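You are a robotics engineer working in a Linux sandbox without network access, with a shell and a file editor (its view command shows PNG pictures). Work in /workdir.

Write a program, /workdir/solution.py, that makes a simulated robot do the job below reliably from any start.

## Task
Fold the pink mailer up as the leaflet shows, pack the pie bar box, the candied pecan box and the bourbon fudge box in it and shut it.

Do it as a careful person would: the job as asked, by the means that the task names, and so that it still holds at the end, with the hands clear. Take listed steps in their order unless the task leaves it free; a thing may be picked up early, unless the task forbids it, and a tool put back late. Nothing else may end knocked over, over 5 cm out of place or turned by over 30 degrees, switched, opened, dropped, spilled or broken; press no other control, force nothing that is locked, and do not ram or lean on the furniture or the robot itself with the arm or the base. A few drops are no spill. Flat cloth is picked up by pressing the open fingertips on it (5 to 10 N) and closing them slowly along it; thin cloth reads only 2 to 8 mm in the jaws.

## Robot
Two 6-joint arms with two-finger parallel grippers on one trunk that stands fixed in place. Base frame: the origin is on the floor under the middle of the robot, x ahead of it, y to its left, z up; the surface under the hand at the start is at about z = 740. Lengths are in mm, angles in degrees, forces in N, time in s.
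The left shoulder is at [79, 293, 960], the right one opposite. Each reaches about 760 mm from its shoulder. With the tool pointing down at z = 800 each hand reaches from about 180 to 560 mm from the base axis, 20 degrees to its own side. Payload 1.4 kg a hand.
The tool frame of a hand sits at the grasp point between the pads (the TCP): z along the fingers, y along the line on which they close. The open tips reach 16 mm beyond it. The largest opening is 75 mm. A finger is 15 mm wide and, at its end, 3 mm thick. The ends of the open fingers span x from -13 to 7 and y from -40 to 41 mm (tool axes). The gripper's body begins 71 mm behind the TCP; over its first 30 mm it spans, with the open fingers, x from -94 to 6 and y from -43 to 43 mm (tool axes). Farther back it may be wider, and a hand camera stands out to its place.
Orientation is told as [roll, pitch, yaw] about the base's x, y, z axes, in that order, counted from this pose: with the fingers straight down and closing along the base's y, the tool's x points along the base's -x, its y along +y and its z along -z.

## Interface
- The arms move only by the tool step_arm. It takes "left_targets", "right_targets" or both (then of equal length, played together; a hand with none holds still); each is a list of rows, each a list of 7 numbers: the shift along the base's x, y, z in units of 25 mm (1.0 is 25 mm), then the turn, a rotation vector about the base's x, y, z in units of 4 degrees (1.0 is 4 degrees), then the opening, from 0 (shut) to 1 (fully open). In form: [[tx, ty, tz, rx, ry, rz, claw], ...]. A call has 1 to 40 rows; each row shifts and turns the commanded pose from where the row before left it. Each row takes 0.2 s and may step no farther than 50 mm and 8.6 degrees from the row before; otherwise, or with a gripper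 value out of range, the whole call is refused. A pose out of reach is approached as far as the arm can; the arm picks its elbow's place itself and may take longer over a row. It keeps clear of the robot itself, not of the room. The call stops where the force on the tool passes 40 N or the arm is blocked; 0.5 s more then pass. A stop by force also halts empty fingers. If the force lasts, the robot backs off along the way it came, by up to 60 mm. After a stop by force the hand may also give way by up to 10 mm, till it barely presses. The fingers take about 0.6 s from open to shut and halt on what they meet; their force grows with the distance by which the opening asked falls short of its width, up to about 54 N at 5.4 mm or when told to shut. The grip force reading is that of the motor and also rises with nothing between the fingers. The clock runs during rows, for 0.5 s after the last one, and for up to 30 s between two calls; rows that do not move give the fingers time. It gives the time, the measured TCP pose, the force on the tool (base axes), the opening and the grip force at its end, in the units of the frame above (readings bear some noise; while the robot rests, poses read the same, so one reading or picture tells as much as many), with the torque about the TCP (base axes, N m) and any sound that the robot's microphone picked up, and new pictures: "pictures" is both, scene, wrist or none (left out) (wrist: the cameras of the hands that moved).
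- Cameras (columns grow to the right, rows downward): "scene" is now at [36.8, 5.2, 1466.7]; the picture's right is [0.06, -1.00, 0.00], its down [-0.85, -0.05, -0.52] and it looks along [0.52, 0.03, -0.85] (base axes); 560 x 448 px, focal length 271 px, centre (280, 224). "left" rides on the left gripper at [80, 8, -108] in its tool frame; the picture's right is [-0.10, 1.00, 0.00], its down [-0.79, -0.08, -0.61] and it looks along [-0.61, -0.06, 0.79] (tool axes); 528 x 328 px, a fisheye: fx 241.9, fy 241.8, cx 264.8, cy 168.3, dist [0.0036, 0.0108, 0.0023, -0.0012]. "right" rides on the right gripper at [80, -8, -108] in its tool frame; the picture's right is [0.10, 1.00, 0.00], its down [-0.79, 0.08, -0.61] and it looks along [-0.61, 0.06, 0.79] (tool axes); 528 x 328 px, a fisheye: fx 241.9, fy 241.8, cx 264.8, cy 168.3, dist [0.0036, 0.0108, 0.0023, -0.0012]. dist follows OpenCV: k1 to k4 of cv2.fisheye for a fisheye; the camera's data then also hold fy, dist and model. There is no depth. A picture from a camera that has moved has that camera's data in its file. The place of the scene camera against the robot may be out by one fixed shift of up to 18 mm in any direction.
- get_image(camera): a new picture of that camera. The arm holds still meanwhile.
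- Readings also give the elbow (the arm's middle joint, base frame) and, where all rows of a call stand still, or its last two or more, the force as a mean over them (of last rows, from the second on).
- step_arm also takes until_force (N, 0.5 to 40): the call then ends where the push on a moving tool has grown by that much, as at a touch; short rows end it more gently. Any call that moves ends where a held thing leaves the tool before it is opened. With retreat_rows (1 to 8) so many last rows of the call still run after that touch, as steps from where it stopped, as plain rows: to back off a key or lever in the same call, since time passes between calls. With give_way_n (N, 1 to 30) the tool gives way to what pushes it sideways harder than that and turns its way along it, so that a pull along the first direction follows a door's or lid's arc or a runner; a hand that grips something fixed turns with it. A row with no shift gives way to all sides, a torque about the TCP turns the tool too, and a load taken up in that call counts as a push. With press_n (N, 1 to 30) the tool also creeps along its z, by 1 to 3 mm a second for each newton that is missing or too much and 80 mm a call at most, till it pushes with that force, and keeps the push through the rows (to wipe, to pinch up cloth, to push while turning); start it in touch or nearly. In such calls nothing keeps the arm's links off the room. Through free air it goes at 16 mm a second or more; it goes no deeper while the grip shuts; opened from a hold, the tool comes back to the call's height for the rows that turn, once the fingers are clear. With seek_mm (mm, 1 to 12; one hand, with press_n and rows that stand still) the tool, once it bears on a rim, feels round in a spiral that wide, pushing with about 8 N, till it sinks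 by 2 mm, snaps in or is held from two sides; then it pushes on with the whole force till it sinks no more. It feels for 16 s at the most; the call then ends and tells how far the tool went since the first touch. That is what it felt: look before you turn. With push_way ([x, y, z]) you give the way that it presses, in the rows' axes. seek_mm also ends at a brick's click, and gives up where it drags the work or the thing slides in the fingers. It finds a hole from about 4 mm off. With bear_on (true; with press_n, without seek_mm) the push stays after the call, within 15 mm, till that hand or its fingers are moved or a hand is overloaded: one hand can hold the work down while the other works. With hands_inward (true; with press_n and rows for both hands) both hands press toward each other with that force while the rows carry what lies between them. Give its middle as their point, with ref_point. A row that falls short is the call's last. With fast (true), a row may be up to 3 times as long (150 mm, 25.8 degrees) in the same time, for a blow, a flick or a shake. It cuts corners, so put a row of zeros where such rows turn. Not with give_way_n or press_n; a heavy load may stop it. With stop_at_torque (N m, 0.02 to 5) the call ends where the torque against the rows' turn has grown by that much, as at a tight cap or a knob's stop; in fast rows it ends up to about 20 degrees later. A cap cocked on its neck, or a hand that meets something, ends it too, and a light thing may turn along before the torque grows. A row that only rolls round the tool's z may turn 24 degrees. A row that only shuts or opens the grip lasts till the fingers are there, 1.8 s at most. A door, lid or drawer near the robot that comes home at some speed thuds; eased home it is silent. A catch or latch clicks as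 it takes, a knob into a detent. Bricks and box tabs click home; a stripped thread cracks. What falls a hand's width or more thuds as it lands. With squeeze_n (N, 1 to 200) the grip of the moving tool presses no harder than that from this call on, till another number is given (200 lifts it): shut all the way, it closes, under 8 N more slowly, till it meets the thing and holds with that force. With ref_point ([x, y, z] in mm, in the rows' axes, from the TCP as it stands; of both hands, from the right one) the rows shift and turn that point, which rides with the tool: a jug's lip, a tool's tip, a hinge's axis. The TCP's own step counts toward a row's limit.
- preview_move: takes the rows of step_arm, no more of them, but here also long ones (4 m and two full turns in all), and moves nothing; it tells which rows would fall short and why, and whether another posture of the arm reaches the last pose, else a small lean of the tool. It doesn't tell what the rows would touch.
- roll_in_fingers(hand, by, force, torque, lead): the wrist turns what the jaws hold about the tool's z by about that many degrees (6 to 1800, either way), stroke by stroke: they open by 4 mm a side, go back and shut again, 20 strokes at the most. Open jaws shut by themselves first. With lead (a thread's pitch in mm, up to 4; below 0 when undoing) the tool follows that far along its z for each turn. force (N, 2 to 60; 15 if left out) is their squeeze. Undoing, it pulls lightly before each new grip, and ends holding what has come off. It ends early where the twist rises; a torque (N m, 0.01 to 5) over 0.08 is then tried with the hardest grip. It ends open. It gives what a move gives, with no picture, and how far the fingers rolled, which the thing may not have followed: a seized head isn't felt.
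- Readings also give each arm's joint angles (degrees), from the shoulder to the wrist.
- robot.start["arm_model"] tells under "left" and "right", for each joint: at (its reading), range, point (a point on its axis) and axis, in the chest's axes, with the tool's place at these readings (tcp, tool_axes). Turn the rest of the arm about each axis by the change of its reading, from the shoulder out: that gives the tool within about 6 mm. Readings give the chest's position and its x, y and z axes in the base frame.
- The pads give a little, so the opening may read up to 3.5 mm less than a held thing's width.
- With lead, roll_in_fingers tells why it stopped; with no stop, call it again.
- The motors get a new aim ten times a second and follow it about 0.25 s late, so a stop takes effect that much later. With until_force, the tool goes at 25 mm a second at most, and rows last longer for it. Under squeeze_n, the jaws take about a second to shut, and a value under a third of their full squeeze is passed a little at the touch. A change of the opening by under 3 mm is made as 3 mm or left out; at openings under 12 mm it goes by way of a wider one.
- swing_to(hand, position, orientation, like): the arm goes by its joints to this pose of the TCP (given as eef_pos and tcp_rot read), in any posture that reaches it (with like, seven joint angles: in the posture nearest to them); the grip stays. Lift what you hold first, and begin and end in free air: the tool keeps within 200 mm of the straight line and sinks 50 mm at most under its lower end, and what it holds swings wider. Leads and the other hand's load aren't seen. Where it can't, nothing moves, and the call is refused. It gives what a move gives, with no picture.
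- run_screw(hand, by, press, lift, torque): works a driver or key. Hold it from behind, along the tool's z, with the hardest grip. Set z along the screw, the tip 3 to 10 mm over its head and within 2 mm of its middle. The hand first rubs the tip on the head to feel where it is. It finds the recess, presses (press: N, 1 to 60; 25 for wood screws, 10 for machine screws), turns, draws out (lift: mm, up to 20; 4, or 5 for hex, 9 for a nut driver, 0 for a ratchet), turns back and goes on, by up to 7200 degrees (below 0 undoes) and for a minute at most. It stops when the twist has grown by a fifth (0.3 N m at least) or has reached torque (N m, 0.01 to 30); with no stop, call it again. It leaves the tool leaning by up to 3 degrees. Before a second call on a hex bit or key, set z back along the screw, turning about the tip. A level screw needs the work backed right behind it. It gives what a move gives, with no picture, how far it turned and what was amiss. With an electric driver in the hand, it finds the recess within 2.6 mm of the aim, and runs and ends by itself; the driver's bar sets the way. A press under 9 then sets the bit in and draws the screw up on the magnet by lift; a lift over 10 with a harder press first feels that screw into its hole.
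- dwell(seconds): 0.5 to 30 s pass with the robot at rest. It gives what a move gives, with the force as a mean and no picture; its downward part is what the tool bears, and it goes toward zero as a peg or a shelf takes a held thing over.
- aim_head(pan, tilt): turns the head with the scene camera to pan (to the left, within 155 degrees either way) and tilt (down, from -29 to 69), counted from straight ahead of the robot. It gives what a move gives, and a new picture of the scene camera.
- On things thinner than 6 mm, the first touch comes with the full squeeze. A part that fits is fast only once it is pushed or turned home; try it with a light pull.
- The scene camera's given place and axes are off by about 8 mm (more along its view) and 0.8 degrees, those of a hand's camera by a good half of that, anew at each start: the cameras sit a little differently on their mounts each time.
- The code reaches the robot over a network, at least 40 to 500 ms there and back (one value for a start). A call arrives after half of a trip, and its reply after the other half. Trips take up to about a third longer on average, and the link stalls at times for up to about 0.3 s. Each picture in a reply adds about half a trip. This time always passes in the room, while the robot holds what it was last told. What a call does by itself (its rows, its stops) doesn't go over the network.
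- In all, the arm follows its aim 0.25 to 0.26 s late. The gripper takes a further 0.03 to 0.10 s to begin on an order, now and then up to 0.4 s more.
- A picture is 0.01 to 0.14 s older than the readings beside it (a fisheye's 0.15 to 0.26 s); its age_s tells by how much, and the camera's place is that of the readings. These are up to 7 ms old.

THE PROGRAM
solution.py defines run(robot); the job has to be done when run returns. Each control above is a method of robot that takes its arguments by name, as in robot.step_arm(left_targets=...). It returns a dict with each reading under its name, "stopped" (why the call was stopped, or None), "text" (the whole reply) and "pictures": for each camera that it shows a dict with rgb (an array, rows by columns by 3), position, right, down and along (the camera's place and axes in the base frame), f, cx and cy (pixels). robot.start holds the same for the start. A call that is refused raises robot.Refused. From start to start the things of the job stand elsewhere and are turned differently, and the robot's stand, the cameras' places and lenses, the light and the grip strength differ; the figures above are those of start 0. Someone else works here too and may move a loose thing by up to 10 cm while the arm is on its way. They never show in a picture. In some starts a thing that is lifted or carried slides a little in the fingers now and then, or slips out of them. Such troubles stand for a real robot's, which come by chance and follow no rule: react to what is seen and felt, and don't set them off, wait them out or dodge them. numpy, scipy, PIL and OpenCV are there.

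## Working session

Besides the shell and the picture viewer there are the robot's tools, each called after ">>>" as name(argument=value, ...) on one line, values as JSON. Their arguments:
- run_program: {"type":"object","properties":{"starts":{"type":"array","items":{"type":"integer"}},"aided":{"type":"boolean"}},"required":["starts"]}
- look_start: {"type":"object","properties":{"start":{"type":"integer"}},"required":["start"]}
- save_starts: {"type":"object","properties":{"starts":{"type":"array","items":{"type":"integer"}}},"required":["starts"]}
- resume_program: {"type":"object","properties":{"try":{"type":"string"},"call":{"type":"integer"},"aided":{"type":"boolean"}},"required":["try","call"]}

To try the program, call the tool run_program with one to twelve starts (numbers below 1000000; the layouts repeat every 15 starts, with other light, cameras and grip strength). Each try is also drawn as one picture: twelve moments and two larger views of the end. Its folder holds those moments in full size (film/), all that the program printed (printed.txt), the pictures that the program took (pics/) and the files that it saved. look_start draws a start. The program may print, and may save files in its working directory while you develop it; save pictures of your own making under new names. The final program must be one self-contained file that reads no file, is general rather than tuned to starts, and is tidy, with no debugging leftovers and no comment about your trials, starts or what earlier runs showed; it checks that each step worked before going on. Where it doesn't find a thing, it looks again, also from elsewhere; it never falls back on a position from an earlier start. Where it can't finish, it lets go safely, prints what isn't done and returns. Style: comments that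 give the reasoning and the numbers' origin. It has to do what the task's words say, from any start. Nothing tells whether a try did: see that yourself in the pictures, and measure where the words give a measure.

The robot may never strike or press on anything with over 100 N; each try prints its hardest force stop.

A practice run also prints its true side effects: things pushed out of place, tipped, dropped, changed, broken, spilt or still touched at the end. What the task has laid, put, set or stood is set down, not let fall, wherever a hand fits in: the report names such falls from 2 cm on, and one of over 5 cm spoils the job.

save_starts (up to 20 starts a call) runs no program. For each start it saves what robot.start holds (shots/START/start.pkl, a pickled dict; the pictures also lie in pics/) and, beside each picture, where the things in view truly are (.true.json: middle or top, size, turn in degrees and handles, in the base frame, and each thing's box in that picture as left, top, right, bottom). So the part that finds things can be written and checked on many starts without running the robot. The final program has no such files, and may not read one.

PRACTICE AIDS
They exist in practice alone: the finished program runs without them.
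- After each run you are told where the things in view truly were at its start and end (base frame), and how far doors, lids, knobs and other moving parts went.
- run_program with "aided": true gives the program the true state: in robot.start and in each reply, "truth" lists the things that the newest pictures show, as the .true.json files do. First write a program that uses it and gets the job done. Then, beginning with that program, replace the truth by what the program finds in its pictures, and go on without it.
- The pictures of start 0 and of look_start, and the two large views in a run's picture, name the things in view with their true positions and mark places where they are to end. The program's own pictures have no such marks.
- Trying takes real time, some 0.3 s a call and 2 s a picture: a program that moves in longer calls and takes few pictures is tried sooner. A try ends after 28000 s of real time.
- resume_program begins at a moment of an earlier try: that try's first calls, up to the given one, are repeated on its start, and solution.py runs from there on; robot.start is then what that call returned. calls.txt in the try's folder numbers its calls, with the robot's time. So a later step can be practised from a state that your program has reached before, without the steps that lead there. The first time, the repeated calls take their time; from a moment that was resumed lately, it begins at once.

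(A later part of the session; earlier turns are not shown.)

```bash
cd /workdir && cat src/p6.py src/dbg.py; cat tr; cat m.py; cat dev/off.py
```

```text
# ------------------------------------------------------------------------------------- the job


def next_step(bot):
    """The first thing that the measured state still lacks: (function, its arguments, pose that it needs)."""
    box = bot.box
    if box['front'] < 45 or box['back'] < 45:
        if box['tuck'] < 30:
            return (prise_lid if tuck_gap(box) < 8 else crease_tuck), (), ACROSS
        return (crease_front if box['front'] < 9 else raise_walls), (), ACROSS
    for s, side in HAND.items():
        for end, wall in ((-1, 'front'), (1, 'back')):
            if box[f'{side} {wall} ear'] < 55:
                return fold_ear, (s, end), AHEAD
    for s in (-1, 1):
        if bot.latched[s] < 2:
            if max(bot.latched.values()) > 1 and box['lid'] > -15:
                return open_lid, (), AHEAD
            return (crease_side if box[HAND[s] + ' outer'] < 10 else roll_side), (s,), AHEAD
    if len(bot.packed) < len(GOODS):
        for s, side in HAND.items():
            if box[side + ' wing'] < 80 and not bot.packed:
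                return fold_wing, (s,), NEAR + (0, 0, s * 4)
        if len(bot.packed) == 2 and middle_gap(bot)[1] < 52:
            return spread, (), NEAR
        return pack, (next(name for name in GOODS if name not in bot.packed),), NEAR
    if box['lid'] < 84:
        return shut, (), SHUT
    return None


def work(bot):
    while (step := next_step(bot)) is not None:
        action, arguments, pose = step
        box = bot.box
        tolerance = (20, 6)
        if np.linalg.norm(box.pose[:2] - pose[:2]) > tolerance[0] or abs(wrap(box.pose[2] - pose[2])) > tolerance[1]:
            key, most = ('move for', action.__name__, *arguments), 8
            action, arguments = (drag if box['front'] < 45 else carry), (pose,)
        else:
            key, most = (action.__name__, *arguments), 4
        bot.tries[key] = bot.tries.get(key, 0) + 1
        if bot.tries[key] > most:
            raise Failed(f'{key} did not work')
        bot.station = pose[2]
        try:
            changed = action(bot, *arguments) or ()
        except Failed:
            withdraw(bot)
            changed = NAMES[1:]
        survey(bot, *changed)


def run(robot):
    bot = Bot(robot)
    try:
        calibrate(bot)
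        clear_table(bot)
        survey(bot)
        work(bot)
    except Failed as reason:
        withdraw(bot)
        print('Not finished:', reason)

# ================================================================ development harness (not in the final file)
import pickle, sys, time, traceback, base64
LOG = []; OUT = []; G = dict(n=0, truth={}, gauge=np.zeros(3), t0=time.time())
TN = {'lid': 'lid', 'tuck flap': 'tuck', 'front wall': 'front', 'back wall': 'back'}
for _sd in ('left', 'right'):
    for _a, _b in (('inner wall', 'inner'), ('wall top', 'top'), ('outer wall', 'outer'), ('lid wing', 'wing'), ('back ear', 'back ear'), ('front ear', 'front ear')): TN[_sd + ' ' + _a] = _sd + ' ' + _b
def short(n): w = n.split(); return n[:2] if len(w) == 1 else w[0][0].upper() + (w[1][:2] if len(w) == 2 else w[1][0] + 'e')
def say(*a, loud=False):
    OUT.append(' '.join(map(str, a)))
    if loud: print(OUT[-1])
def true_box(T=None):
    b = Box(); b.tilt = 0
    for t in (T or G['truth']).values():
        if t['name'] == 'pink mailer': b.state[:3] = V(*t['centre'][:2], wrap(t['yaw'] + 90)); b.tilt = t['tilt']
        if 'now' in t and t['name'][12:] in TN: b[TN[t['name'][12:]]] = t['now']
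    return b
def fmt(v): return ','.join(f'{x:.0f}' for x in v)
def state_line(b, names=None): return f"M[{fmt(b.pose)}]" + (f"t{b.tilt}" if getattr(b, 'tilt', 0) else '') + ' ' + ' '.join(f'{short(n)}{b[n]:.0f}' for n in NAMES[1:] if abs(b[n]) > 2 and (names is None or n in names))
def caller():
    f = sys._getframe(1); o = []
    while f:
        if f.f_code.co_name not in ('go', 'via', 'call', 'caller', 'convey', 'look_from', 'work', 'run', '<lambda>', 'wrapped') and f.f_code.co_name in globals(): o.append(f'{f.f_code.co_name}:{f.f_lineno}')
        f = f.f_back
    return o[0] if o else ''
class Spy:
    def __init__(s, robot): s.r = robot; s.start = robot.start; s.Refused = robot.Refused; s.bot = None
    def __getattr__(s, name):
        def call(**kw):
            who = caller(); extra = name == 'step_arm' and 'pictures' not in kw and FILM and who.split(':')[0] in FILM and all(r[-1][:6] == [0] * 6 for k, r in kw.items() if k.endswith('targets'))
            if extra: kw['pictures'] = FILM_CAMS
            if type(s.r).__name__ == 'Fake': s.r.tag = who
            r = getattr(s.r, name)(**kw); G['n'] += 1
            if type(s.r).__name__ == 'Fake': return r
            seen = [t['name'][12:] for t in r.get('truth', [])] if r.get('pictures') else []
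            if seen: G['truth'].update({t['name']: t for t in r['truth']})
            d = dict(r); d.update(n=G['n'], tag=who, T=dict(G['truth'])); d['pictures'] = {k: {**p, 'rgb': cv2.imencode('.jpg' if extra else '.png', np.ascontiguousarray(p['rgb'][..., ::-1]))[1].ravel()} for k, p in (r.get('pictures') or {}).items()}; LOG.append(d)
            b = s.bot; old = b.reply; b.reply = r; o = f"{G['n']} {who}"; tb = true_box(); ref = tb.but(tb.pose + G['gauge']) if seen else b.box
            for k in HAND:
                if HAND[k] + '_targets' in kw or r['stopped']: o += f" {HAND[k][0]}[{fmt(ref.from_base(b.tip(k)))}]F[{fmt(b.force(k) @ ref.axes)}]w{b.width(k):.0f}"
            b.reply = old
            if seen: o += ' ' + state_line(tb, [TN.get(n) for n in seen])
            note = [l[:120] for l in r['text'].split('\n') if ' hand' in l or 'sound' in l or 'heard' in l or 'click' in l]
            say(o, *note)
            if r['stopped'] and 'held' not in r['stopped'] or 'out of reach' in r['text']: say('  !', G['n'], who, note[0][:100] if note else '', loud=True)
            return r
        return call
def snapshot(bot): return pickle.dumps({**{k: v for k, v in bot.__dict__.items() if k not in ('robot', 'reply', 'arm', 'target', 'box')}, 'offsets': {s: bot.arm[s].offsets for s in HAND}, 'state': bot.box.state, 'gauge': G['gauge'], 'n': G['n']})
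def restore(bot, blob):
    d = pickle.loads(blob); bot.box = Box(); bot.box.state = d.pop('state'); G['gauge'] = d.pop('gauge'); G['n'] = d.pop('n')
    for s, o in d.pop('offsets').items(): bot.arm[s].offsets = o
    bot.__dict__.update(d); bot.packed = dict(bot.packed); bot.target = {s: post(s) for s in HAND}
_survey = survey
def survey(bot, *creases):
    before = bot.box.state.copy(); t = time.time(); _survey(bot, *creases); last = [r for r in LOG if r.get('pictures') or r is LOG[0]][-1]; last.update(before=before, creases=creases)
    tb = true_box()
    if G['truth']:
        if not G['gauge'].any(): G['gauge'] = V(*(bot.box.pose - tb.pose)[:2], wrap(bot.box.pose[2] - tb.pose[2]))
        e = bot.box.state - tb.state; e[:3] -= G['gauge']; e[2] = wrap(e[2])
        seen = [TN.get(t['name'][12:]) for t in last.get('truth', [])]
        bad = {n: e[2 + k] for k, n in enumerate(NAMES) if k and n in seen and abs(e[2 + k]) > 6}
        say(f"== {G['n']} {G.get('step', '')} {state_line(tb)} | m{bot.matched:.2f} e[{fmt(e[:3])}]", *[f'{short(n)}{v:+.0f}' for n, v in bad.items()])
        if CHEAT:
            if abs(e[:3]).max() > 6: bot.box.state[:3] -= e[:3]
            for n, v in bad.items():
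                if abs(v) > 10: bot.box[n] = tb[n]
    else: say(f"== {G['n']} {G.get('step', '')} {state_line(bot.box)} | m{bot.matched:.2f}")
    if bot.packed or 'pack' in G.get('step', ''):
        ref = tb.but(tb.pose + G['gauge']); o = '   packed'
        for n in GOODS:
            t = G['truth'].get(n + ' box')
            if t: o += f" {n[:3]} T[{fmt(tb.from_base(V(*t['centre'])))},{wrap(2 * (t['yaw'] + 90 - tb.pose[2])) / 2:.0f}]t{t['tilt']}"
            if n in bot.packed: o += f"[{fmt(bot.packed[n])}]"
        say(o)
    LOG[-1]['snap'] = snapshot(bot); G['step'] = ''
    if STOP and STOP(bot): raise SystemExit
def _wrap(f):
    def wrapped(bot, *a):
        G['step'] = f.__name__ + (str([x for x in a if not isinstance(x, np.ndarray)]) if a else ''); G.setdefault('path', []).append(G['step'].replace('[]', '').replace(' ', ''))
        try: return f(bot, *a)
        except Failed as e: G['step'] += ' FAILED'; say('  FAILED', G['n'], G['step'], str(e)[:70], loud=True); raise
    wrapped.__name__ = f.__name__; return wrapped
for _n in 'calibrate park drag carry prise_lid crease_tuck crease_front raise_walls fold_ear push_upright crease_side roll_side open_lid fold_wing pack spread shut press_lid reopen'.split():
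    if _n in globals(): globals()[_n] = _wrap(globals()[_n])
_locate = locate_goods
def locate_goods(bot, names):
    _locate(bot, names); o = f"-- {G['n']} goods"
    for n in names:
        t = G['truth'].get(n + ' box'); p = bot.goods.get(n)
        o += f" {n[:3]} " + ('NONE' if p is None else f'[{fmt(p)}]') + (f"e[{fmt([*(p[:2] - t['centre'][:2]), wrap(2 * (p[2] - t['yaw'] - 90)) / 2])}]" if t and p is not None else '')
    say(o); LOG[-1]['snap0'] = snapshot(bot)
_run, _Bot = run, Bot
def Bot(robot): robot.bot = _Bot(robot); return robot.bot
def run(robot):
    spy = Spy(robot)
    try:
        if RESUME:
            bot = Bot(spy); restore(bot, base64.b64decode(RESUME))
            try: work(bot)
            except Failed as e: print('Not finished:', e)
        else: _run(spy)
    except SystemExit: pass
    except Exception: print(traceback.format_exc()[-900:])
    finally:
        if type(robot).__name__ != 'Fake':
            pickle.dump(LOG, open('log.pkl', 'wb')); open('trace.txt', 'w').write('\n'.join(OUT) + '\n')
CHEAT = True; FILM = (); FILM_CAMS = 'scene'; RESUME = None; STOP = None
#!/bin/bash
# tr RUN/START a b
awk -v a=$2 -v b=$3 '{n=($1=="==")?$2:$1} n+0>=a && n+0<=b' runs/${1/\//_start}/trace.txt | cut -c1-${4:-170}
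#!/usr/bin/env python3
# usage: m.py RUN 12r 13l 14-20s ... [c=3] [f=1.0] [crop=x0,y0,x1,y1]   (numbers: calls in log.pkl)
import sys,glob,pickle,cv2,numpy as np
d=glob.glob('/workdir/runs/'+sys.argv[1].replace('/','_start'))[0]; cols=3; f=1.; crop=None; out='a'; P=[]
L=pickle.load(open(d+'/log.pkl','rb'))
def dec(p):
    im=p['rgb']
    return cv2.imdecode(im,1) if im.ndim==1 else im[:,:,::-1].copy()
for a in sys.argv[2:]:
    if a.startswith('c='): cols=int(a[2:])
    elif a.startswith('f='): f=float(a[2:])
    elif a.startswith('o='): out=a[2:]
    elif a.startswith('crop='): crop=list(map(int,a[5:].split(',')))
    else:
        num=a.rstrip('rls'); lo,hi=(map(int,num.split('-')) if '-' in num else (int(num),)*2)
        for i,r in enumerate(L):
            n=r.get('n',i+1)
            for ch in a[len(num):]:
                cam={'r':'right','l':'left','s':'scene'}[ch]
                if lo<=n<=hi and cam in (r.get('pictures') or {}): P.append((f"{n}{ch} {r.get('tag','')}",dec(r['pictures'][cam])))
ims=[]
for name,im in P:
    if im.shape[0]==328: im=cv2.rotate(im,cv2.ROTATE_180)
    else:
        c=crop or (140,110,420,330); im=im[c[1]:c[3],c[0]:c[2]]
    s=528*f/im.shape[1]; im=cv2.resize(im,None,fx=s,fy=s,interpolation=cv2.INTER_CUBIC if s>1 else cv2.INTER_AREA)
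    cv2.putText(im,name,(4,16),0,.55,(0,255,255),2); ims.append(im)
rows=[]; W=ims[0].shape[1]
for k in range(0,len(ims),cols):
    r=ims[k:k+cols]; H=max(i.shape[0] for i in r); row=np.zeros((H,W*cols,3),np.uint8)
    for j,i in enumerate(r): row[:i.shape[0],j*W:j*W+min(W,i.shape[1])]=i[:,:W]
    rows.append(row)
cv2.imwrite(f'/workdir/tmp/{out}.png',np.vstack(rows))
# offline helpers for logs of the new program
import pickle, glob, sys, json
exec(''.join(open(f'/workdir/src/{n}.py').read() for n in ('p1','p2','p3','p4','p5','p6','dbg')))
np.set_printoptions(precision=1, suppress=True, linewidth=200)
def load(run):
    d = glob.glob('/workdir/runs/' + run.replace('/', '_start'))[0]; L = pickle.load(open(d + '/log.pkl', 'rb'))
    return L, int(d.split('start')[1].split('_')[0])
def full(r): return {**r, 'pictures': {k: {**p, 'rgb': cv2.imdecode(p['rgb'], 1)[..., ::-1]} for k, p in r['pictures'].items()}}
class R0: pass
def bot_at(L, start, n):
    rb = R0(); rb.start = pickle.load(open(f'/workdir/shots/{start % 15}/start.pkl', 'rb')); b = _Bot(rb)
    snaps = [x.get('snap') or x.get('snap0') for x in L if x['n'] <= n and (x.get('snap') or x.get('snap0'))] or [[x.get('snap') or x.get('snap0') for x in L if x.get('snap') or x.get('snap0')][0]]
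    restore(b, snaps[-1]); r = [x for x in L if x['n'] == n][0]; b.reply = full(r); return b, r
def draw(view, box, rgb, f=1., goods=()):
    im = cv2.resize(np.ascontiguousarray(rgb[..., ::-1]), None, fx=f, fy=f, interpolation=cv2.INTER_CUBIC)
    im[cv2.resize(view.hidden, None, fx=f, fy=f) > 0, 0] = 170
    X, uv, n, K, inner = visible_edges(view, *box.frames())
    for p, b in zip(uv, inner): cv2.circle(im, tuple(np.round((p + .5) * f - .5).astype(int)), 1, (255, 255, 0) if b else (0, 255, 0), -1)
    for P in goods: cv2.polylines(im, [cv2.convexHull(np.round((view.project(P) + .5) * f - .5).astype(np.int32))], True, (255, 0, 0))
    return im
def sheet(ims, cols=3, out='/workdir/tmp/a.png'):
    H, W = max(i.shape[0] for i in ims), max(i.shape[1] for i in ims); S = np.zeros((H * -(-len(ims) // cols), W * cols, 3), np.uint8)
    for k, i in enumerate(ims): S[k // cols * H:, k % cols * W:][:i.shape[0], :i.shape[1]] = i
    cv2.imwrite(out, S)
def show(run, calls, f=1.):
    L, st = load(run); ims = []
    for n in calls:
        b, r = bot_at(L, st, n)
        for s, v in b.views().items():
            im = draw(v, b.box, b.reply['pictures'][HAND.get(s, 'scene')]['rgb'], f * (1 if s else 1.5))
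            im = cv2.rotate(im, cv2.ROTATE_180) if s else im[int(130 * f):int(458 * f), int(156 * f):int(684 * f)].copy()
            cv2.putText(im, f'{st}/{n}', (4, 16), 0, .55, (0, 255, 255), 2); ims.append(im)
    return ims
if __name__ == '__main__' and len(sys.argv) > 2 and sys.argv[0].endswith('off.py'): sheet(show(sys.argv[1], list(map(int, sys.argv[2:]))))
```

```bash
cd /workdir && ./tr 075/4 182 262 190
```

```text
182 seize:1046 l[-87,84,104]F[1,0,1]w40
183 seize:1047 l[-74,42,38]F[-3,2,1]w40
184 seize:1048 l[-73,42,37]F[-2,1,0]w2
185 hold_front:1299 l[-68,44,36]F[-1,2,6]w2 M[438,3,1] fr90 ba80 Lfe85 Lbe83 Rfe90 Rbe81
186 roll_side:1320 r[-8,-219,15]F[2,-1,-1]w0
187 roll_side:1321 r[-8,-127,74]F[-0,-2,-0]w62 M[438,3,1] fr90 Lfe85 Lbe83 Rfe90 Rbe89 Rou88 Rto5 Rin4
188 roll_side:1323 r[-10,-88,77]F[0,-6,3]w62 M[438,6,2] fr89 ba80 Lfe85 Lbe83 Rfe98 Rbe92 Rou91 Rto35 Rin12
189 roll_side:1324 r[-5,-82,54]F[-4,-7,5]w50 M[440,9,3] fr89 ba82 Lfe85 Lbe83 Rfe111 Rbe98 Rou91 Rto77 Rin18
190 roll_side:1326 l[-67,42,37]F[-1,1,3]w2 r[1,-84,33]F[1,-1,1]w42 M[440,10,3] fr90 ba83 Lfe85 Lbe83 Rfe92 Rbe94 Rou90 Rto79 Rin57 stopped in row 7 (right hand): the held thing left the tool
191 roll_side:1326 l[-69,43,36]F[2,1,12]w2 r[1,-87,23]F[-2,-5,6]w30 M[440,10,3] fr89 ba85 Lfe85 Lbe83 Rfe91 Rbe91 Rou90 Rto89 Rin66
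192 roll_side:1328 r[1,-96,23]F[3,-2,-0]w14 M[440,11,3] fr89 ba85 Lfe85 Lbe83 Rfe91 Rbe90 Rou90 Rto71 Rin103
193 roll_side:1330 r[-6,-92,35]F[-0,1,-1]w30
194 roll_side:1331 r[-11,-99,35]F[1,0,0]w14 M[439,10,3] fr89 ba85 Lfe85 Lbe83 Rfe90 Rbe90 Rou89 Rto75 Rin96
195 roll_side:1332 r[-12,-100,32]F[-3,-2,13]w15 M[439,10,3] fr89 ba85 Lfe85 Lbe83 Rfe90 Rbe90 Rou89 Rto75 Rin96
196 roll_side:1333 r[-11,-100,24]F[-2,1,18]w15 M[439,10,3] fr89 ba85 Lfe85 Lbe83 Rfe90 Rbe90 Rou90 Rto73 Rin98
197 roll_side:1330 r[-7,-92,35]F[0,1,-2]w30
198 roll_side:1331 r[-11,-100,35]F[2,2,0]w13 M[439,10,3] fr89 ba85 Lfe85 Lbe83 Rfe90 Rbe90 Rou90 Rto72 Rin101
199 roll_side:1332 r[-13,-101,31]F[-2,-0,12]w13 M[439,10,3] fr89 ba85 Lfe85 Lbe83 Rfe90 Rbe90 Rou90 Rto72 Rin102
200 roll_side:1333 r[-13,-102,20]F[1,1,9]w9 M[439,10,3] fr89 ba85 Lfe85 Lbe83 Rfe90 Rbe90 Rou90 Rto72 Rin108
201 roll_side:1338 r[-40,-188,150]F[1,-0,-2]w0
202 roll_side:1339 l[-67,47,38]F[4,-2,1]w2
203 let_go:1055 l[-71,91,104]F[-0,-1,-3]w41
204 survey:797 l[-44,248,217]F[-1,-1,-1]w0 r[-56,-264,221]F[-2,1,-1]w0 M[438,9,2] tu55 Lfe85 Lbe83 Rou90 Rto70 Rin109
205 survey:815
== 205 roll_side[-1] M[438,9,2] fr89 ba85 tu55 Lfe85 Lbe83 Rfe90 Rbe90 Rou90 Rto70 Rin109 | m0.90 e[1,-1,1] Rto+20 Rin-20
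206 seize:1046 l[-71,85,108]F[-3,2,0]w40
207 seize:1047 l[-69,43,42]F[-1,2,1]w40
208 seize:1048 l[-69,43,41]F[-2,1,1]w2
209 hold_front:1299 l[-67,45,39]F[0,-2,16]w2 M[439,7,3] fr89 ba84 Lfe85 Lbe83 Rou51 Rin63
210 roll_side:1320 r[-8,-214,16]F[1,-1,0]w0
211 roll_side:1321 r[-9,-123,73]F[1,0,-3]w65 M[439,7,3] fr89 ba84 Lfe85 Lbe83 Rou51 Rto47 Rin63
212 roll_side:1323 r[-8,-86,74]F[-4,-8,4]w65 M[440,9,3] fr89 ba84 Lfe85 Lbe83 Rou90 Rto47 Rin63
213 roll_side:1324 r[-4,-83,49]F[3,-6,0]w49 M[441,12,4] fr89 ba84 Lfe85 Lbe83 Rou90 Rto48 Rin64
214 roll_side:1326 r[-1,-86,20]F[-1,-7,5]w31 M[441,12,4] fr89 ba84 Lfe85 Lbe83 Rou90 Rto69 Rin88
215 roll_side:1328 l[-67,40,41]F[-1,1,1]w2 r[0,-98,20]F[0,-0,0]w15 M[441,11,4] fr89 ba84 Lfe85 Lbe83 Rou90 Rto70 Rin105 stopped in row 4 (right hand): the held thing left the tool; the comma
216 roll_side:1328 l[-69,43,39]F[1,1,16]w2 r[-1,-96,20]F[-1,-3,-2]w14 M[441,11,4] fr89 ba84 Lfe85 Lbe83 Rou90 Rto69 Rin105
217 roll_side:1330 r[-4,-93,35]F[1,-0,-2]w30
218 roll_side:1331 r[-9,-99,36]F[1,-1,2]w12 M[441,11,4] fr89 ba84 Lfe85 Lbe83 Rou90 Rto69 Rin105
219 roll_side:1332 r[-10,-100,33]F[-2,-1,13]w12 M[441,11,4] fr89 ba84 Lfe85 Lbe83 Rou90 Rto69 Rin106
220 roll_side:1333 r[-13,-101,20]F[-1,-0,9]w9 M[441,11,4] fr89 ba84 Lfe85 Lbe83 Rou90 Rto70 Rin110
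221 roll_side:1330 r[-6,-94,35]F[-2,-0,-2]w30
222 roll_side:1331 r[-11,-100,36]F[-1,-2,-0]w12 M[441,11,4] fr89 ba84 Lfe85 Lbe83 Rou90 Rto69 Rin106
223 roll_side:1332 r[-12,-100,33]F[-0,-1,12]w11 M[441,11,4] fr89 ba84 Lfe85 Lbe83 Rou90 Rto69 Rin106
224 roll_side:1333 r[-15,-101,21]F[-1,-1,11]w9 M[441,11,4] fr88 ba84 Lfe85 Lbe83 Rou90 Rto76 Rin105
225 roll_side:1338 r[-39,-189,150]F[4,1,0]w0
226 roll_side:1339 l[-66,43,41]F[3,-3,-0]w2
227 let_go:1055 l[-71,91,105]F[-0,-1,-2]w39
228 survey:797 l[-40,251,218]F[-3,0,-0]w0 r[-68,-260,223]F[-2,2,-1]w0 M[441,10,4] tu55 Lfe85 Lbe83 Rou90 Rto76 Rin103
229 survey:815
230 survey:815
== 230 roll_side[-1] M[441,10,4] fr88 ba84 tu55 Lfe85 Lbe83 Rfe90 Rbe90 Rou90 Rto76 Rin103 | m0.90 e[0,-1,0] Rto+13 Rin-14
231 seize:1046 l[-71,85,107]F[2,-0,1]w40
232 seize:1047 l[-67,42,38]F[-2,1,1]w40
233 seize:1048 l[-66,42,38]F[-1,2,2]w2
234 hold_front:1299 l[-68,41,37]F[2,-1,10]w2 M[444,10,3] fr89 ba84 Lfe85 Lbe83 Rou90 Rto76 Rin103
235 roll_side:1320 r[-7,-217,14]F[1,-1,1]w0
236 roll_side:1321 r[-11,-125,72]F[2,-1,-1]w65 M[444,10,3] fr89 ba84 Lfe85 Lbe83 Rbe90 Rou90 Rto76 Rin103
237 roll_side:1323 r[-12,-87,74]F[-0,-7,3]w65 M[444,12,4] fr89 ba84 Lfe85 Lbe83 Rbe90 Rou90 Rto76 Rin103
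238 roll_side:1324 r[-6,-82,49]F[-4,-7,3]w52 M[444,14,5] fr89 ba84 Lfe85 Lbe82 Rbe90 Rou90 Rto76 Rin103
239 roll_side:1326 r[-3,-87,17]F[2,-3,2]w31 M[444,14,5] fr89 ba84 Lfe85 Lbe82 Rbe90 Rou90 Rto76 Rin103
240 roll_side:1328 r[-2,-96,18]F[1,0,-3]w14 M[444,14,5] fr89 ba84 Lfe85 Lbe82 Rbe90 Rou90 Rto76 Rin103
241 roll_side:1330 r[-7,-98,34]F[1,0,-2]w30
242 roll_side:1331 r[-12,-102,35]F[-0,-1,-0]w9 M[444,14,5] fr89 ba84 Lfe85 Lbe82 Rbe90 Rou90 Rto76 Rin104
243 roll_side:1332 r[-13,-103,31]F[-3,1,16]w9 M[444,14,5] fr89 ba88 Lfe85 Lbe82 Rbe90 Rou90 Rto80 Rin100 heard: click, click
244 roll_side:1333 r[-12,-103,22]F[-1,-0,17]w9 M[444,14,5] fr89 ba88 Lfe85 Lbe82 Rbe90 Rou90 Rto81 Rin99
245 roll_side:1338 r[-39,-191,148]F[-2,-0,-1]w0
246 roll_side:1339 l[-65,42,39]F[-3,2,1]w2
247 let_go:1055 l[-65,86,105]F[2,-2,-2]w39
248 survey:797 l[-40,245,220]F[-0,-1,0]w0 r[-69,-263,219]F[-3,2,-1]w0 M[443,12,4] tu55 Lfe85 Lbe82 Rou90 Rto80 Rin99
== 248 roll_side[-1] M[443,12,4] fr89 ba88 tu55 Lfe85 Lbe82 Rfe90 Rbe90 Rou90 Rto80 Rin99 | m0.97 e[1,-1,1] Rto+9 Rin-10
249 hold_floor:1124 r[-12,-26,59]F[-4,-2,0]w0
250 hold:1104 r[7,-21,25]F[-4,-2,3]w0
251 hold:1105 r[8,-20,9]F[-1,-0,6]w0
252 hold:1107 r[5,-23,4]F[-5,-4,24]w0
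253 open_lid:1349 l[8,67,103]F[-2,2,1]w0
254 open_lid:1350 l[129,62,106]F[-8,1,2]w0 M[446,14,3] fr89 ba84 li-48 tu42 Lfe85 Lbe82 Rou90 Rto80 Rin99
255 open_lid:1351 l[2,130,150]F[3,-2,0]w0
256 leave_floor:1130 r[-43,-149,159]F[3,1,0]w0
257 survey:797 l[-46,241,220]F[0,-0,-0]w0 r[-67,-267,218]F[-2,1,-1]w0 M[446,14,3] tu43 Lfe85 Lbe82 Rou90 Rto80 Rin99
== 257 open_lid M[446,14,3] fr89 ba84 li-48 tu43 Lfe85 Lbe82 Rfe90 Rbe90 Rou90 Rto80 Rin99 | m0.91 e[2,-1,1] Rto+10
258 seize:1046 l[-68,54,119]F[-3,3,-0]w40
259 seize:1047 l[-67,55,40]F[-0,0,2]w40
260 seize:1048 l[-66,55,40]F[-1,-0,2]w2
261 crease_side:1285 l[-68,116,76]F[0,1,1]w2
262 crease_side:1286 l[-68,56,40]F[-1,1,2]w2
```

```bash
cd /workdir && grep -v '^[0-9]* calibrate' runs/075_start9/trace.txt | cut -c1-170 | tail -60
```

```text
  ! 32 lower:941 stopped in row 5 (left hand): the force on the tool changed by as much as was asked; the commanded p
33 lay_aside:965 l[480,429,81]F[1,-0,-3]w69
34 locate_goods:846 l[451,533,211]F[-3,-0,-0]w0 r[-408,-118,210]F[-1,0,1]w0
35 locate_goods:848 M[412,-146,53] 
-- 35 goods pie [370,494,0]e[-2,0,0] can [477,442,76]e[1,0,-1] bou [421,-438,-2]e[-3,4,-1]
36 survey:797 l[302,266,222]F[-2,1,-0]w0 r[-103,-43,221]F[-1,2,-0]w0 M[412,-146,53] 
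37 survey:815
== 37 park['pie bar'] M[412,-146,53]  | m0.97 e[0,0,0]
38 drag:1030 l[206,119,34]F[-2,4,0]w0 r[1,-205,35]F[0,-0,1]w0
39 drag:1031 l[208,123,2]F[-1,1,3]w0 r[-7,-199,4]F[-1,0,12]w0
40 drag:1032 l[281,20,4]F[-2,6,3]w0 r[-102,-2,4]F[2,-6,11]w0
41 drag:1034 l[280,21,45]F[-1,1,-2]w0 r[-103,0,47]F[-0,-1,-2]w0
42 survey:797 l[98,289,217]F[1,0,-1]w0 r[12,-215,220]F[-1,0,-1]w0 M[342,-49,10] 
43 survey:815
== 43 drag[] M[342,-49,10]  | m0.96 e[1,-0,0]
44 drag:1030 l[0,205,34]F[-1,2,2]w0 r[205,-119,33]F[-6,-1,1]w0
45 drag:1031 l[4,207,2]F[-1,0,2]w0 r[196,-122,5]F[-6,-1,14]w0
46 drag:1032 l[249,112,1]F[1,-1,2]w0 r[-10,-167,4]F[5,-4,10]w0
47 drag:1034 l[251,111,44]F[1,-0,-2]w0 r[-11,-168,48]F[-0,1,-2]w0
48 survey:797 l[-22,290,221]F[2,1,-0]w0 r[217,-160,218]F[0,-1,-1]w0 M[274,-15,-28] 
== 48 drag[] M[274,-15,-28]  | m0.89 e[2,0,-0]
49 drag:1030 l[-0,133,35]F[-4,-0,1]w0 r[282,-44,34]F[-4,-3,1]w0
50 drag:1031 l[2,137,3]F[-0,-1,2]w0 r[278,-48,4]F[1,1,12]w0
51 drag:1032 l[200,127,2]F[-5,0,1]w0 r[153,-194,0]F[8,1,10]w0
52 drag:1034 l[201,127,47]F[3,-1,-3]w0 r[154,-196,46]F[1,1,-1]w0
53 survey:797 l[-140,232,220]F[0,-1,-1]w0 r[280,-58,220]F[-2,-2,-0]w0 M[278,5,-55] 
== 53 drag[] M[278,5,-55]  | m0.81 e[3,1,-0]
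54 drag:1030 l[-92,130,36]F[-2,-2,1]w0 r[281,-46,35]F[-2,-4,1]w0
55 drag:1031 l[-91,133,4]F[-2,-2,1]w0 r[283,-44,4]F[-0,-2,7]w0
56 drag:1032 l[67,277,3]F[-3,-3,1]w0 r[258,-80,3]F[7,3,12]w0
57 drag:1034 l[66,278,46]F[4,2,-0]w0 r[261,-81,47]F[2,3,-2]w0
58 survey:797 l[-153,223,220]F[0,0,-2]w0 r[284,-47,220]F[-2,-1,-1]w0 M[281,6,-58] 
== 58 drag[] M[281,6,-58]  | m0.81 e[3,-0,-1]
59 drag:1030 l[-92,129,33]F[-1,-2,1]w0 r[281,-44,33]F[-1,-3,2]w0
60 drag:1031 l[-92,131,3]F[-1,1,0]w0 r[283,-42,4]F[2,2,4]w0
61 drag:1032 l[47,276,4]F[-4,-3,1]w0 r[249,-81,4]F[4,3,7]w0
62 drag:1034 l[47,275,48]F[-1,-1,-2]w0 r[250,-80,48]F[0,0,-2]w0
63 survey:797 l[-199,115,221]F[1,1,0]w0 r[299,-6,219]F[-1,-1,-1]w0 M[324,32,-76] 
== 63 drag[] M[324,32,-76]  | m0.87 e[3,-1,-0]
64 drag:1030 l[-91,129,35]F[-2,-4,0]w0 r[283,-42,35]F[-1,-3,2]w0
65 drag:1031 l[-93,128,2]F[-1,-0,3]w0 r[283,-40,4]F[1,1,3]w0
66 drag:1032 l[-30,227,4]F[-3,-5,2]w0 r[282,-40,4]F[2,-3,7]w0
67 drag:1034 l[-30,227,48]F[-0,-0,-2]w0 r[284,-40,47]F[-1,0,-3]w0
68 survey:797 l[-204,96,222]F[0,-1,-1]w0 r[299,-1,221]F[-1,-3,-1]w0 M[336,33,-79] 
69 survey:815
70 survey:815
== 70 drag[] M[336,33,-79]  | m0.89 e[3,-1,0]
71 drag:1030 l[-93,128,33]F[-2,-5,1]w0 r[279,-45,33]F[-1,-3,2]w0
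72 drag:1031 l[-95,127,2]F[1,-1,2]w0 r[282,-42,4]F[-0,-1,6]w0
73 drag:1032 l[-48,215,1]F[-4,-3,1]w0 r[281,-41,4]F[2,-3,8]w0
74 drag:1034 l[-49,216,45]F[1,-0,-3]w0 r[281,-41,46]F[0,1,-2]w0
75 survey:797 l[-211,74,219]F[0,-0,-1]w0 r[294,-4,218]F[-0,-1,-2]w0 M[349,32,-81] 
== 75 drag[] M[349,32,-81]  | m0.90 e[3,-1,-0]
76 drag:1030 l[-91,128,34]F[-3,-4,0]w0 r[281,-43,36]F[1,2,-0]w0
77 drag:1031 l[-95,125,2]F[0,2,5]w0 r[281,-42,3]F[1,4,8]w0
78 drag:1032 l[-54,198,4]F[0,-1,-0]w0 r[282,-40,3]F[1,-4,10]w0
79 drag:1034 l[-54,198,47]F[-1,-3,-0]w0 r[283,-40,46]F[-0,2,-2]w0
80 survey:797 l[-214,53,224]F[0,-1,-2]w0 r[293,-7,219]F[0,0,-2]w0 M[362,31,-83] 
81 survey:815
== 81 drag[] M[362,31,-83]  | m0.94 e[2,-0,-0]
```

```bash
cd /workdir && cat tmp/ed.py; for r in runs/075_start{4,10,13} runs/073_start*; do echo $r; grep -E '^==.*drag|drag:103[12]|drag:10[0-9][0-9] .*F\[[-0-9]*,[-0-9]*,[1-9][0-9]' $r/trace.txt | cut -c1-110 | head -9; done
```

```text
def sub(f,a,b):
    f='/workdir/src/'+f+'.py'; s=open(f).read(); assert s.count(a)==1,(f,a,s.count(a)); open(f,'w').write(s.replace(a,b))
def cut(f,a,b,new):
    f='/workdir/src/'+f+'.py'; s=open(f).read(); i=s.index(a); j=s.index(b,i) if b else len(s); open(f,'w').write(s[:i]+new+s[j:])
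runs/075_start4
40 drag:1031 l[-95,130,1]F[0,-0,3]w0 r[203,-125,4]F[-3,-4,10]w0
41 drag:1032 l[42,175,3]F[-6,-1,5]w0 r[11,-208,3]F[8,-1,17]w0
== 44 drag[] M[429,19,-87]  | m0.91 e[0,-0,1]
46 drag:1031 l[-96,121,2]F[-2,-6,7]w0 r[282,-44,3]F[1,3,11]w0
47 drag:1032 l[-98,104,2]F[-2,-2,5]w0 r[267,-81,3]F[3,6,11]w0
== 49 drag[] M[409,28,-90]  | m0.90 e[0,-1,1]
runs/075_start10
39 drag:1031 l[-90,130,2]F[-1,1,6]w0 r[88,-131,3]F[-4,-2,6]w0
40 drag:1032 l[116,155,4]F[-3,1,2]w0 r[-85,-86,3]F[3,-2,8]w0
== 43 drag[] M[401,42,-63]  | m0.92 e[0,-0,0]
45 drag:1031 l[-95,125,2]F[-2,-3,4]w0 r[280,-48,3]F[-2,-4,9]w0
46 drag:1032 l[-0,156,3]F[-5,-2,4]w0 r[233,-176,2]F[3,5,12]w0
== 49 drag[] M[394,36,-87]  | m0.91 e[1,-2,-0]
runs/075_start13
44 drag:1031 l[-94,128,1]F[-1,-1,3]w0 r[202,-126,3]F[1,-1,14]w0
45 drag:1032 l[65,136,3]F[-7,0,7]w0 r[-2,-240,3]F[6,1,16]w0
== 47 drag[] M[434,60,-83]  | m0.95 e[1,-0,-0]
49 drag:1031 l[-96,120,2]F[-2,-4,5]w0 r[283,-45,3]F[0,-3,8]w0
50 drag:1032 l[-57,103,3]F[-2,2,5]w0 r[292,-105,3]F[-1,6,11]w0
== 52 drag[] M[414,42,-90]  | m0.93 e[0,-0,-0]
runs/073_start10
== 41 drag[] M[403,38,-65]  | m0.92 e[1,-0,0]
== 46 drag[] M[399,34,-88]  | m0.88 e[1,-1,0]
runs/073_start13
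== 45 drag[] M[431,66,-82]  | m0.96 e[0,1,0]
== 50 drag[] M[414,45,-89]  | m0.94 e[-0,0,-0]
runs/073_start7
== 32 drag[] M[379,39,-15]  | m0.96 e[-1,0,1]
== 37 drag[] M[404,57,-76]  | m0.88 e[-1,0,0]
== 42 drag[] M[405,41,-86]  | m0.92 e[-1,1,0]
```

```bash
cd /workdir && ./tr 075/4 265 420 150 | grep -E '^==|^--|packed|pack|lower|pick|click' | head -50
```

```text
== 289 roll_side[1] M[446,14,2] fr89 ba88 li-22 tu43 Lfe87 Lbe86 Lou51 Lto56 Lin41 Rfe90 Rbe90 Rou90 Rto80 Rin99 | m0.85 e[2,-1,1] Lto+42 Lin+49
== 314 roll_side[1] M[450,10,1] fr89 ba88 li-20 tu43 Lfe86 Lbe86 Lou52 Lto56 Lin52 Rfe90 Rbe90 Rou90 Rto80 Rin99 | m0.81 e[0,-1,1] Lou-7 Lto-29 Lin+37
== 333 roll_side[1] M[450,8,0] fr89 ba89 li-20 tu43 Lfe90 Lbe90 Lou90 Lto85 Lin95 Rfe90 Rbe90 Rou90 Rto80 Rin100 | m0.83 e[-0,-1,1] Lwi-7 Lto+20
== 340 carry[] M[387,1,1] fr89 ba89 li-20 tu43 Lfe90 Lbe90 Lou90 Lto85 Lin95 Rfe90 Rbe90 Rou90 Rto80 Rin100 | m0.92 e[1,1,0]
343 pick:914 l[-10,493,71]F[-1,1,2]w72 M[387,1,1] Lou90 Lto85 Lin95
344 pick:923 l[-13,494,11]F[0,-0,2]w72
345 pick:924 l[-13,493,11]F[0,-0,-0]w45
346 pick:925 l[-11,493,42]F[-0,-0,-4]w45
347 pack:1408 l[-9,-31,43]F[-1,2,2]w45
348 lower:941 l[-9,-31,15]F[-2,3,7]w45 M[387,1,1] fr89 ba89 li-20 Lou90 Lto85 Lin95 Rou90 Rto80 Rin100
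349 pack:1417 l[-56,201,152]F[3,-2,-0]w53
== 351 pack['candied pecan'] M[387,1,1] fr89 ba89 li-20 tu43 Lfe90 Lbe90 Lou90 Lto85 Lin95 Rfe90 Rbe90 Rou90 Rto80 Rin100 | m0.95 e[1,1,0]
== 355 spread M[387,0,1] fr89 ba89 li-20 tu43 Lfe90 Lbe90 Lou90 Lto85 Lin95 Rfe90 Rbe90 Rou90 Rto80 Rin100 | m0.94 e[1,1,0]
== 360 spread M[387,-1,1] fr89 ba89 li-20 tu43 Lfe90 Lbe90 Lou90 Lto85 Lin95 Rfe90 Rbe90 Rou90 Rto80 Rin100 | m0.94 e[1,1,0]
== 364 spread M[387,-1,1] fr89 ba89 li-20 tu43 Lfe90 Lbe90 Lou90 Lto85 Lin95 Rfe90 Rbe90 Rou90 Rto80 Rin100 | m0.96 e[1,1,0]
== 369 spread M[387,-1,1] fr89 ba89 li-20 tu43 Lfe90 Lbe90 Lou90 Lto85 Lin95 Rfe90 Rbe90 Rou90 Rto80 Rin100 | m0.96 e[1,1,0]
```

```bash
cd /workdir && ./tr 075/4 270 328 190 | grep -E 'roll_side:13(2[1-9]|3[1-3])' | sed -E 's/M\[[-0-9,]*\]//; s/R(fe|be|ou|to|in)[0-9]+ ?//g; s/li-[0-9]+//; s/stopped in row/STOP/' | cut -c1-135
```

```text
270 roll_side:1321 l[-8,124,75]F[-1,2,1]w65  fr89 ba88 Lfe89 Lbe89 Lou88 Lto5 Lin4 
271 roll_side:1323 l[-10,85,77]F[-7,10,6]w65  fr89 ba88 Lfe90 Lbe90 Lou90 Lto32 Lin13 
272 roll_side:1324 l[-5,81,53]F[-2,7,3]w50  fr89 ba88 Lfe91 Lbe90 Lou90 Lto83 Lin11 
273 roll_side:1326 l[0,88,25]F[0,1,0]w30 r[-65,-45,38]F[-1,-1,3]w2  fr89 ba88 Lfe90 Lbe90 Lou90 Lto99 Lin54 STOP 12 (left hand): the he
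274 roll_side:1326 l[-1,86,23]F[-1,6,6]w30 r[-67,-46,36]F[1,-5,15]w2  fr89 ba88 Lfe90 Lbe90 Lou90 Lto99 Lin54 
275 roll_side:1328 l[-0,91,23]F[-1,5,5]w20  fr89 ba88 Lfe90 Lbe90 Lou90 Lto85 Lin80 
277 roll_side:1331 l[-11,96,36]F[2,0,-0]w18  fr89 ba88 Lfe90 Lbe90 Lou89 Lto92 Lin72 
278 roll_side:1332 l[-13,96,32]F[-4,1,21]w18  fr89 ba88 Lfe90 Lbe90 Lou89 Lto91 Lin73 
279 roll_side:1333 l[-12,96,25]F[-4,2,23]w20  fr89 ba88 Lfe90 Lbe90 Lou90 Lto88 Lin76 
281 roll_side:1331 l[-12,96,34]F[2,-2,-0]w19  fr89 ba88 Lfe90 Lbe90 Lou89 Lto91 Lin73 
282 roll_side:1332 l[-13,97,31]F[-4,1,20]w19  fr89 ba88 Lfe90 Lbe90 Lou89 Lto91 Lin73 
283 roll_side:1333 l[-13,96,23]F[-5,1,20]w21  fr89 ba88 Lfe90 Lbe90 Lou89 Lto88 Lin76 
295 roll_side:1321 l[-8,123,74]F[-2,1,-3]w65  fr89 ba88 Lfe86 Lbe86 Lou52 Lto56 Lin41 
296 roll_side:1323 l[-9,84,75]F[-0,8,5]w65  fr89 ba88 Lfe90 Lbe90 Lou90 Lto56 Lin41 
297 roll_side:1324 l[-4,81,50]F[-2,6,2]w49  fr89 ba88 Lfe90 Lbe90 Lou90 Lto61 Lin43 
298 roll_side:1326 l[-1,88,20]F[0,1,-0]w30 r[-66,-42,39]F[-0,-0,2]w2  fr89 ba88 Lfe90 Lbe90 Lou89 Lto92 Lin64 STOP 12 (left hand): the 
299 roll_side:1326 l[-1,85,19]F[1,3,4]w30 r[-66,-45,37]F[1,-2,13]w2  fr89 ba88 Lfe90 Lbe90 Lou90 Lto92 Lin64 
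300 roll_side:1328 l[-0,93,21]F[3,1,-2]w16  fr89 ba88 Lfe90 Lbe90 Lou90 Lto73 Lin98 
302 roll_side:1331 l[-11,97,36]F[0,1,0]w16  fr89 ba88 Lfe90 Lbe90 Lou89 Lto82 Lin86 
303 roll_side:1332 l[-12,97,33]F[-3,1,19]w16  fr89 ba88 Lfe90 Lbe90 Lou89 Lto81 Lin86 
304 roll_side:1333 l[-12,97,23]F[-1,1,16]w17  fr89 ba88 Lfe90 Lbe90 Lou89 Lto78 Lin92 
306 roll_side:1331 l[-12,97,35]F[3,-2,-0]w16  fr89 ba88 Lfe90 Lbe90 Lou89 Lto81 Lin87 
307 roll_side:1332 l[-13,98,32]F[-3,-0,20]w16  fr89 ba88 Lfe90 Lbe90 Lou89 Lto80 Lin88 
308 roll_side:1333 l[-13,98,21]F[0,0,14]w16  fr89 ba88 Lfe90 Lbe90 Lou89 Lto76 Lin95 
320 roll_side:1321 l[-8,120,76]F[3,-0,-2]w65  fr89 ba89  Lfe87 Lbe86 Lou54 Lto56 Lin52 
321 roll_side:1323 l[-7,84,75]F[-3,8,4]w65  fr89 ba89  Lfe90 Lbe90 Lou90 Lto56 Lin52 
322 roll_side:1324 l[-1,81,49]F[4,5,0]w49  fr89 ba89 Lfe90 Lbe90 Lou90 Lto56 Lin52 
323 roll_side:1326 l[2,84,21]F[-2,5,5]w31  fr89 ba89  Lfe90 Lbe90 Lou90 Lto82 Lin73 
324 roll_side:1328 l[1,96,21]F[-0,0,-0]w14 r[-65,-46,39]F[-0,-2,2]w2  fr89 ba89  Lfe90 Lbe90 Lou90 Lto80 Lin99 heard: click, click STOP
325 roll_side:1328 l[0,94,21]F[2,2,-1]w14 r[-66,-48,37]F[-0,0,15]w2  fr89 ba89  Lfe90 Lbe90 Lou90 Lto80 Lin99 
327 roll_side:1331 l[-9,99,35]F[-1,-0,-0]w9  fr89 ba89  Lfe90 Lbe90 Lou90 Lto82 Lin99 
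328 roll_side:1332 l[-11,99,32]F[-2,0,15]w9  fr89 ba89  Lfe90 Lbe90 Lou90 Lto82 Lin99 
```

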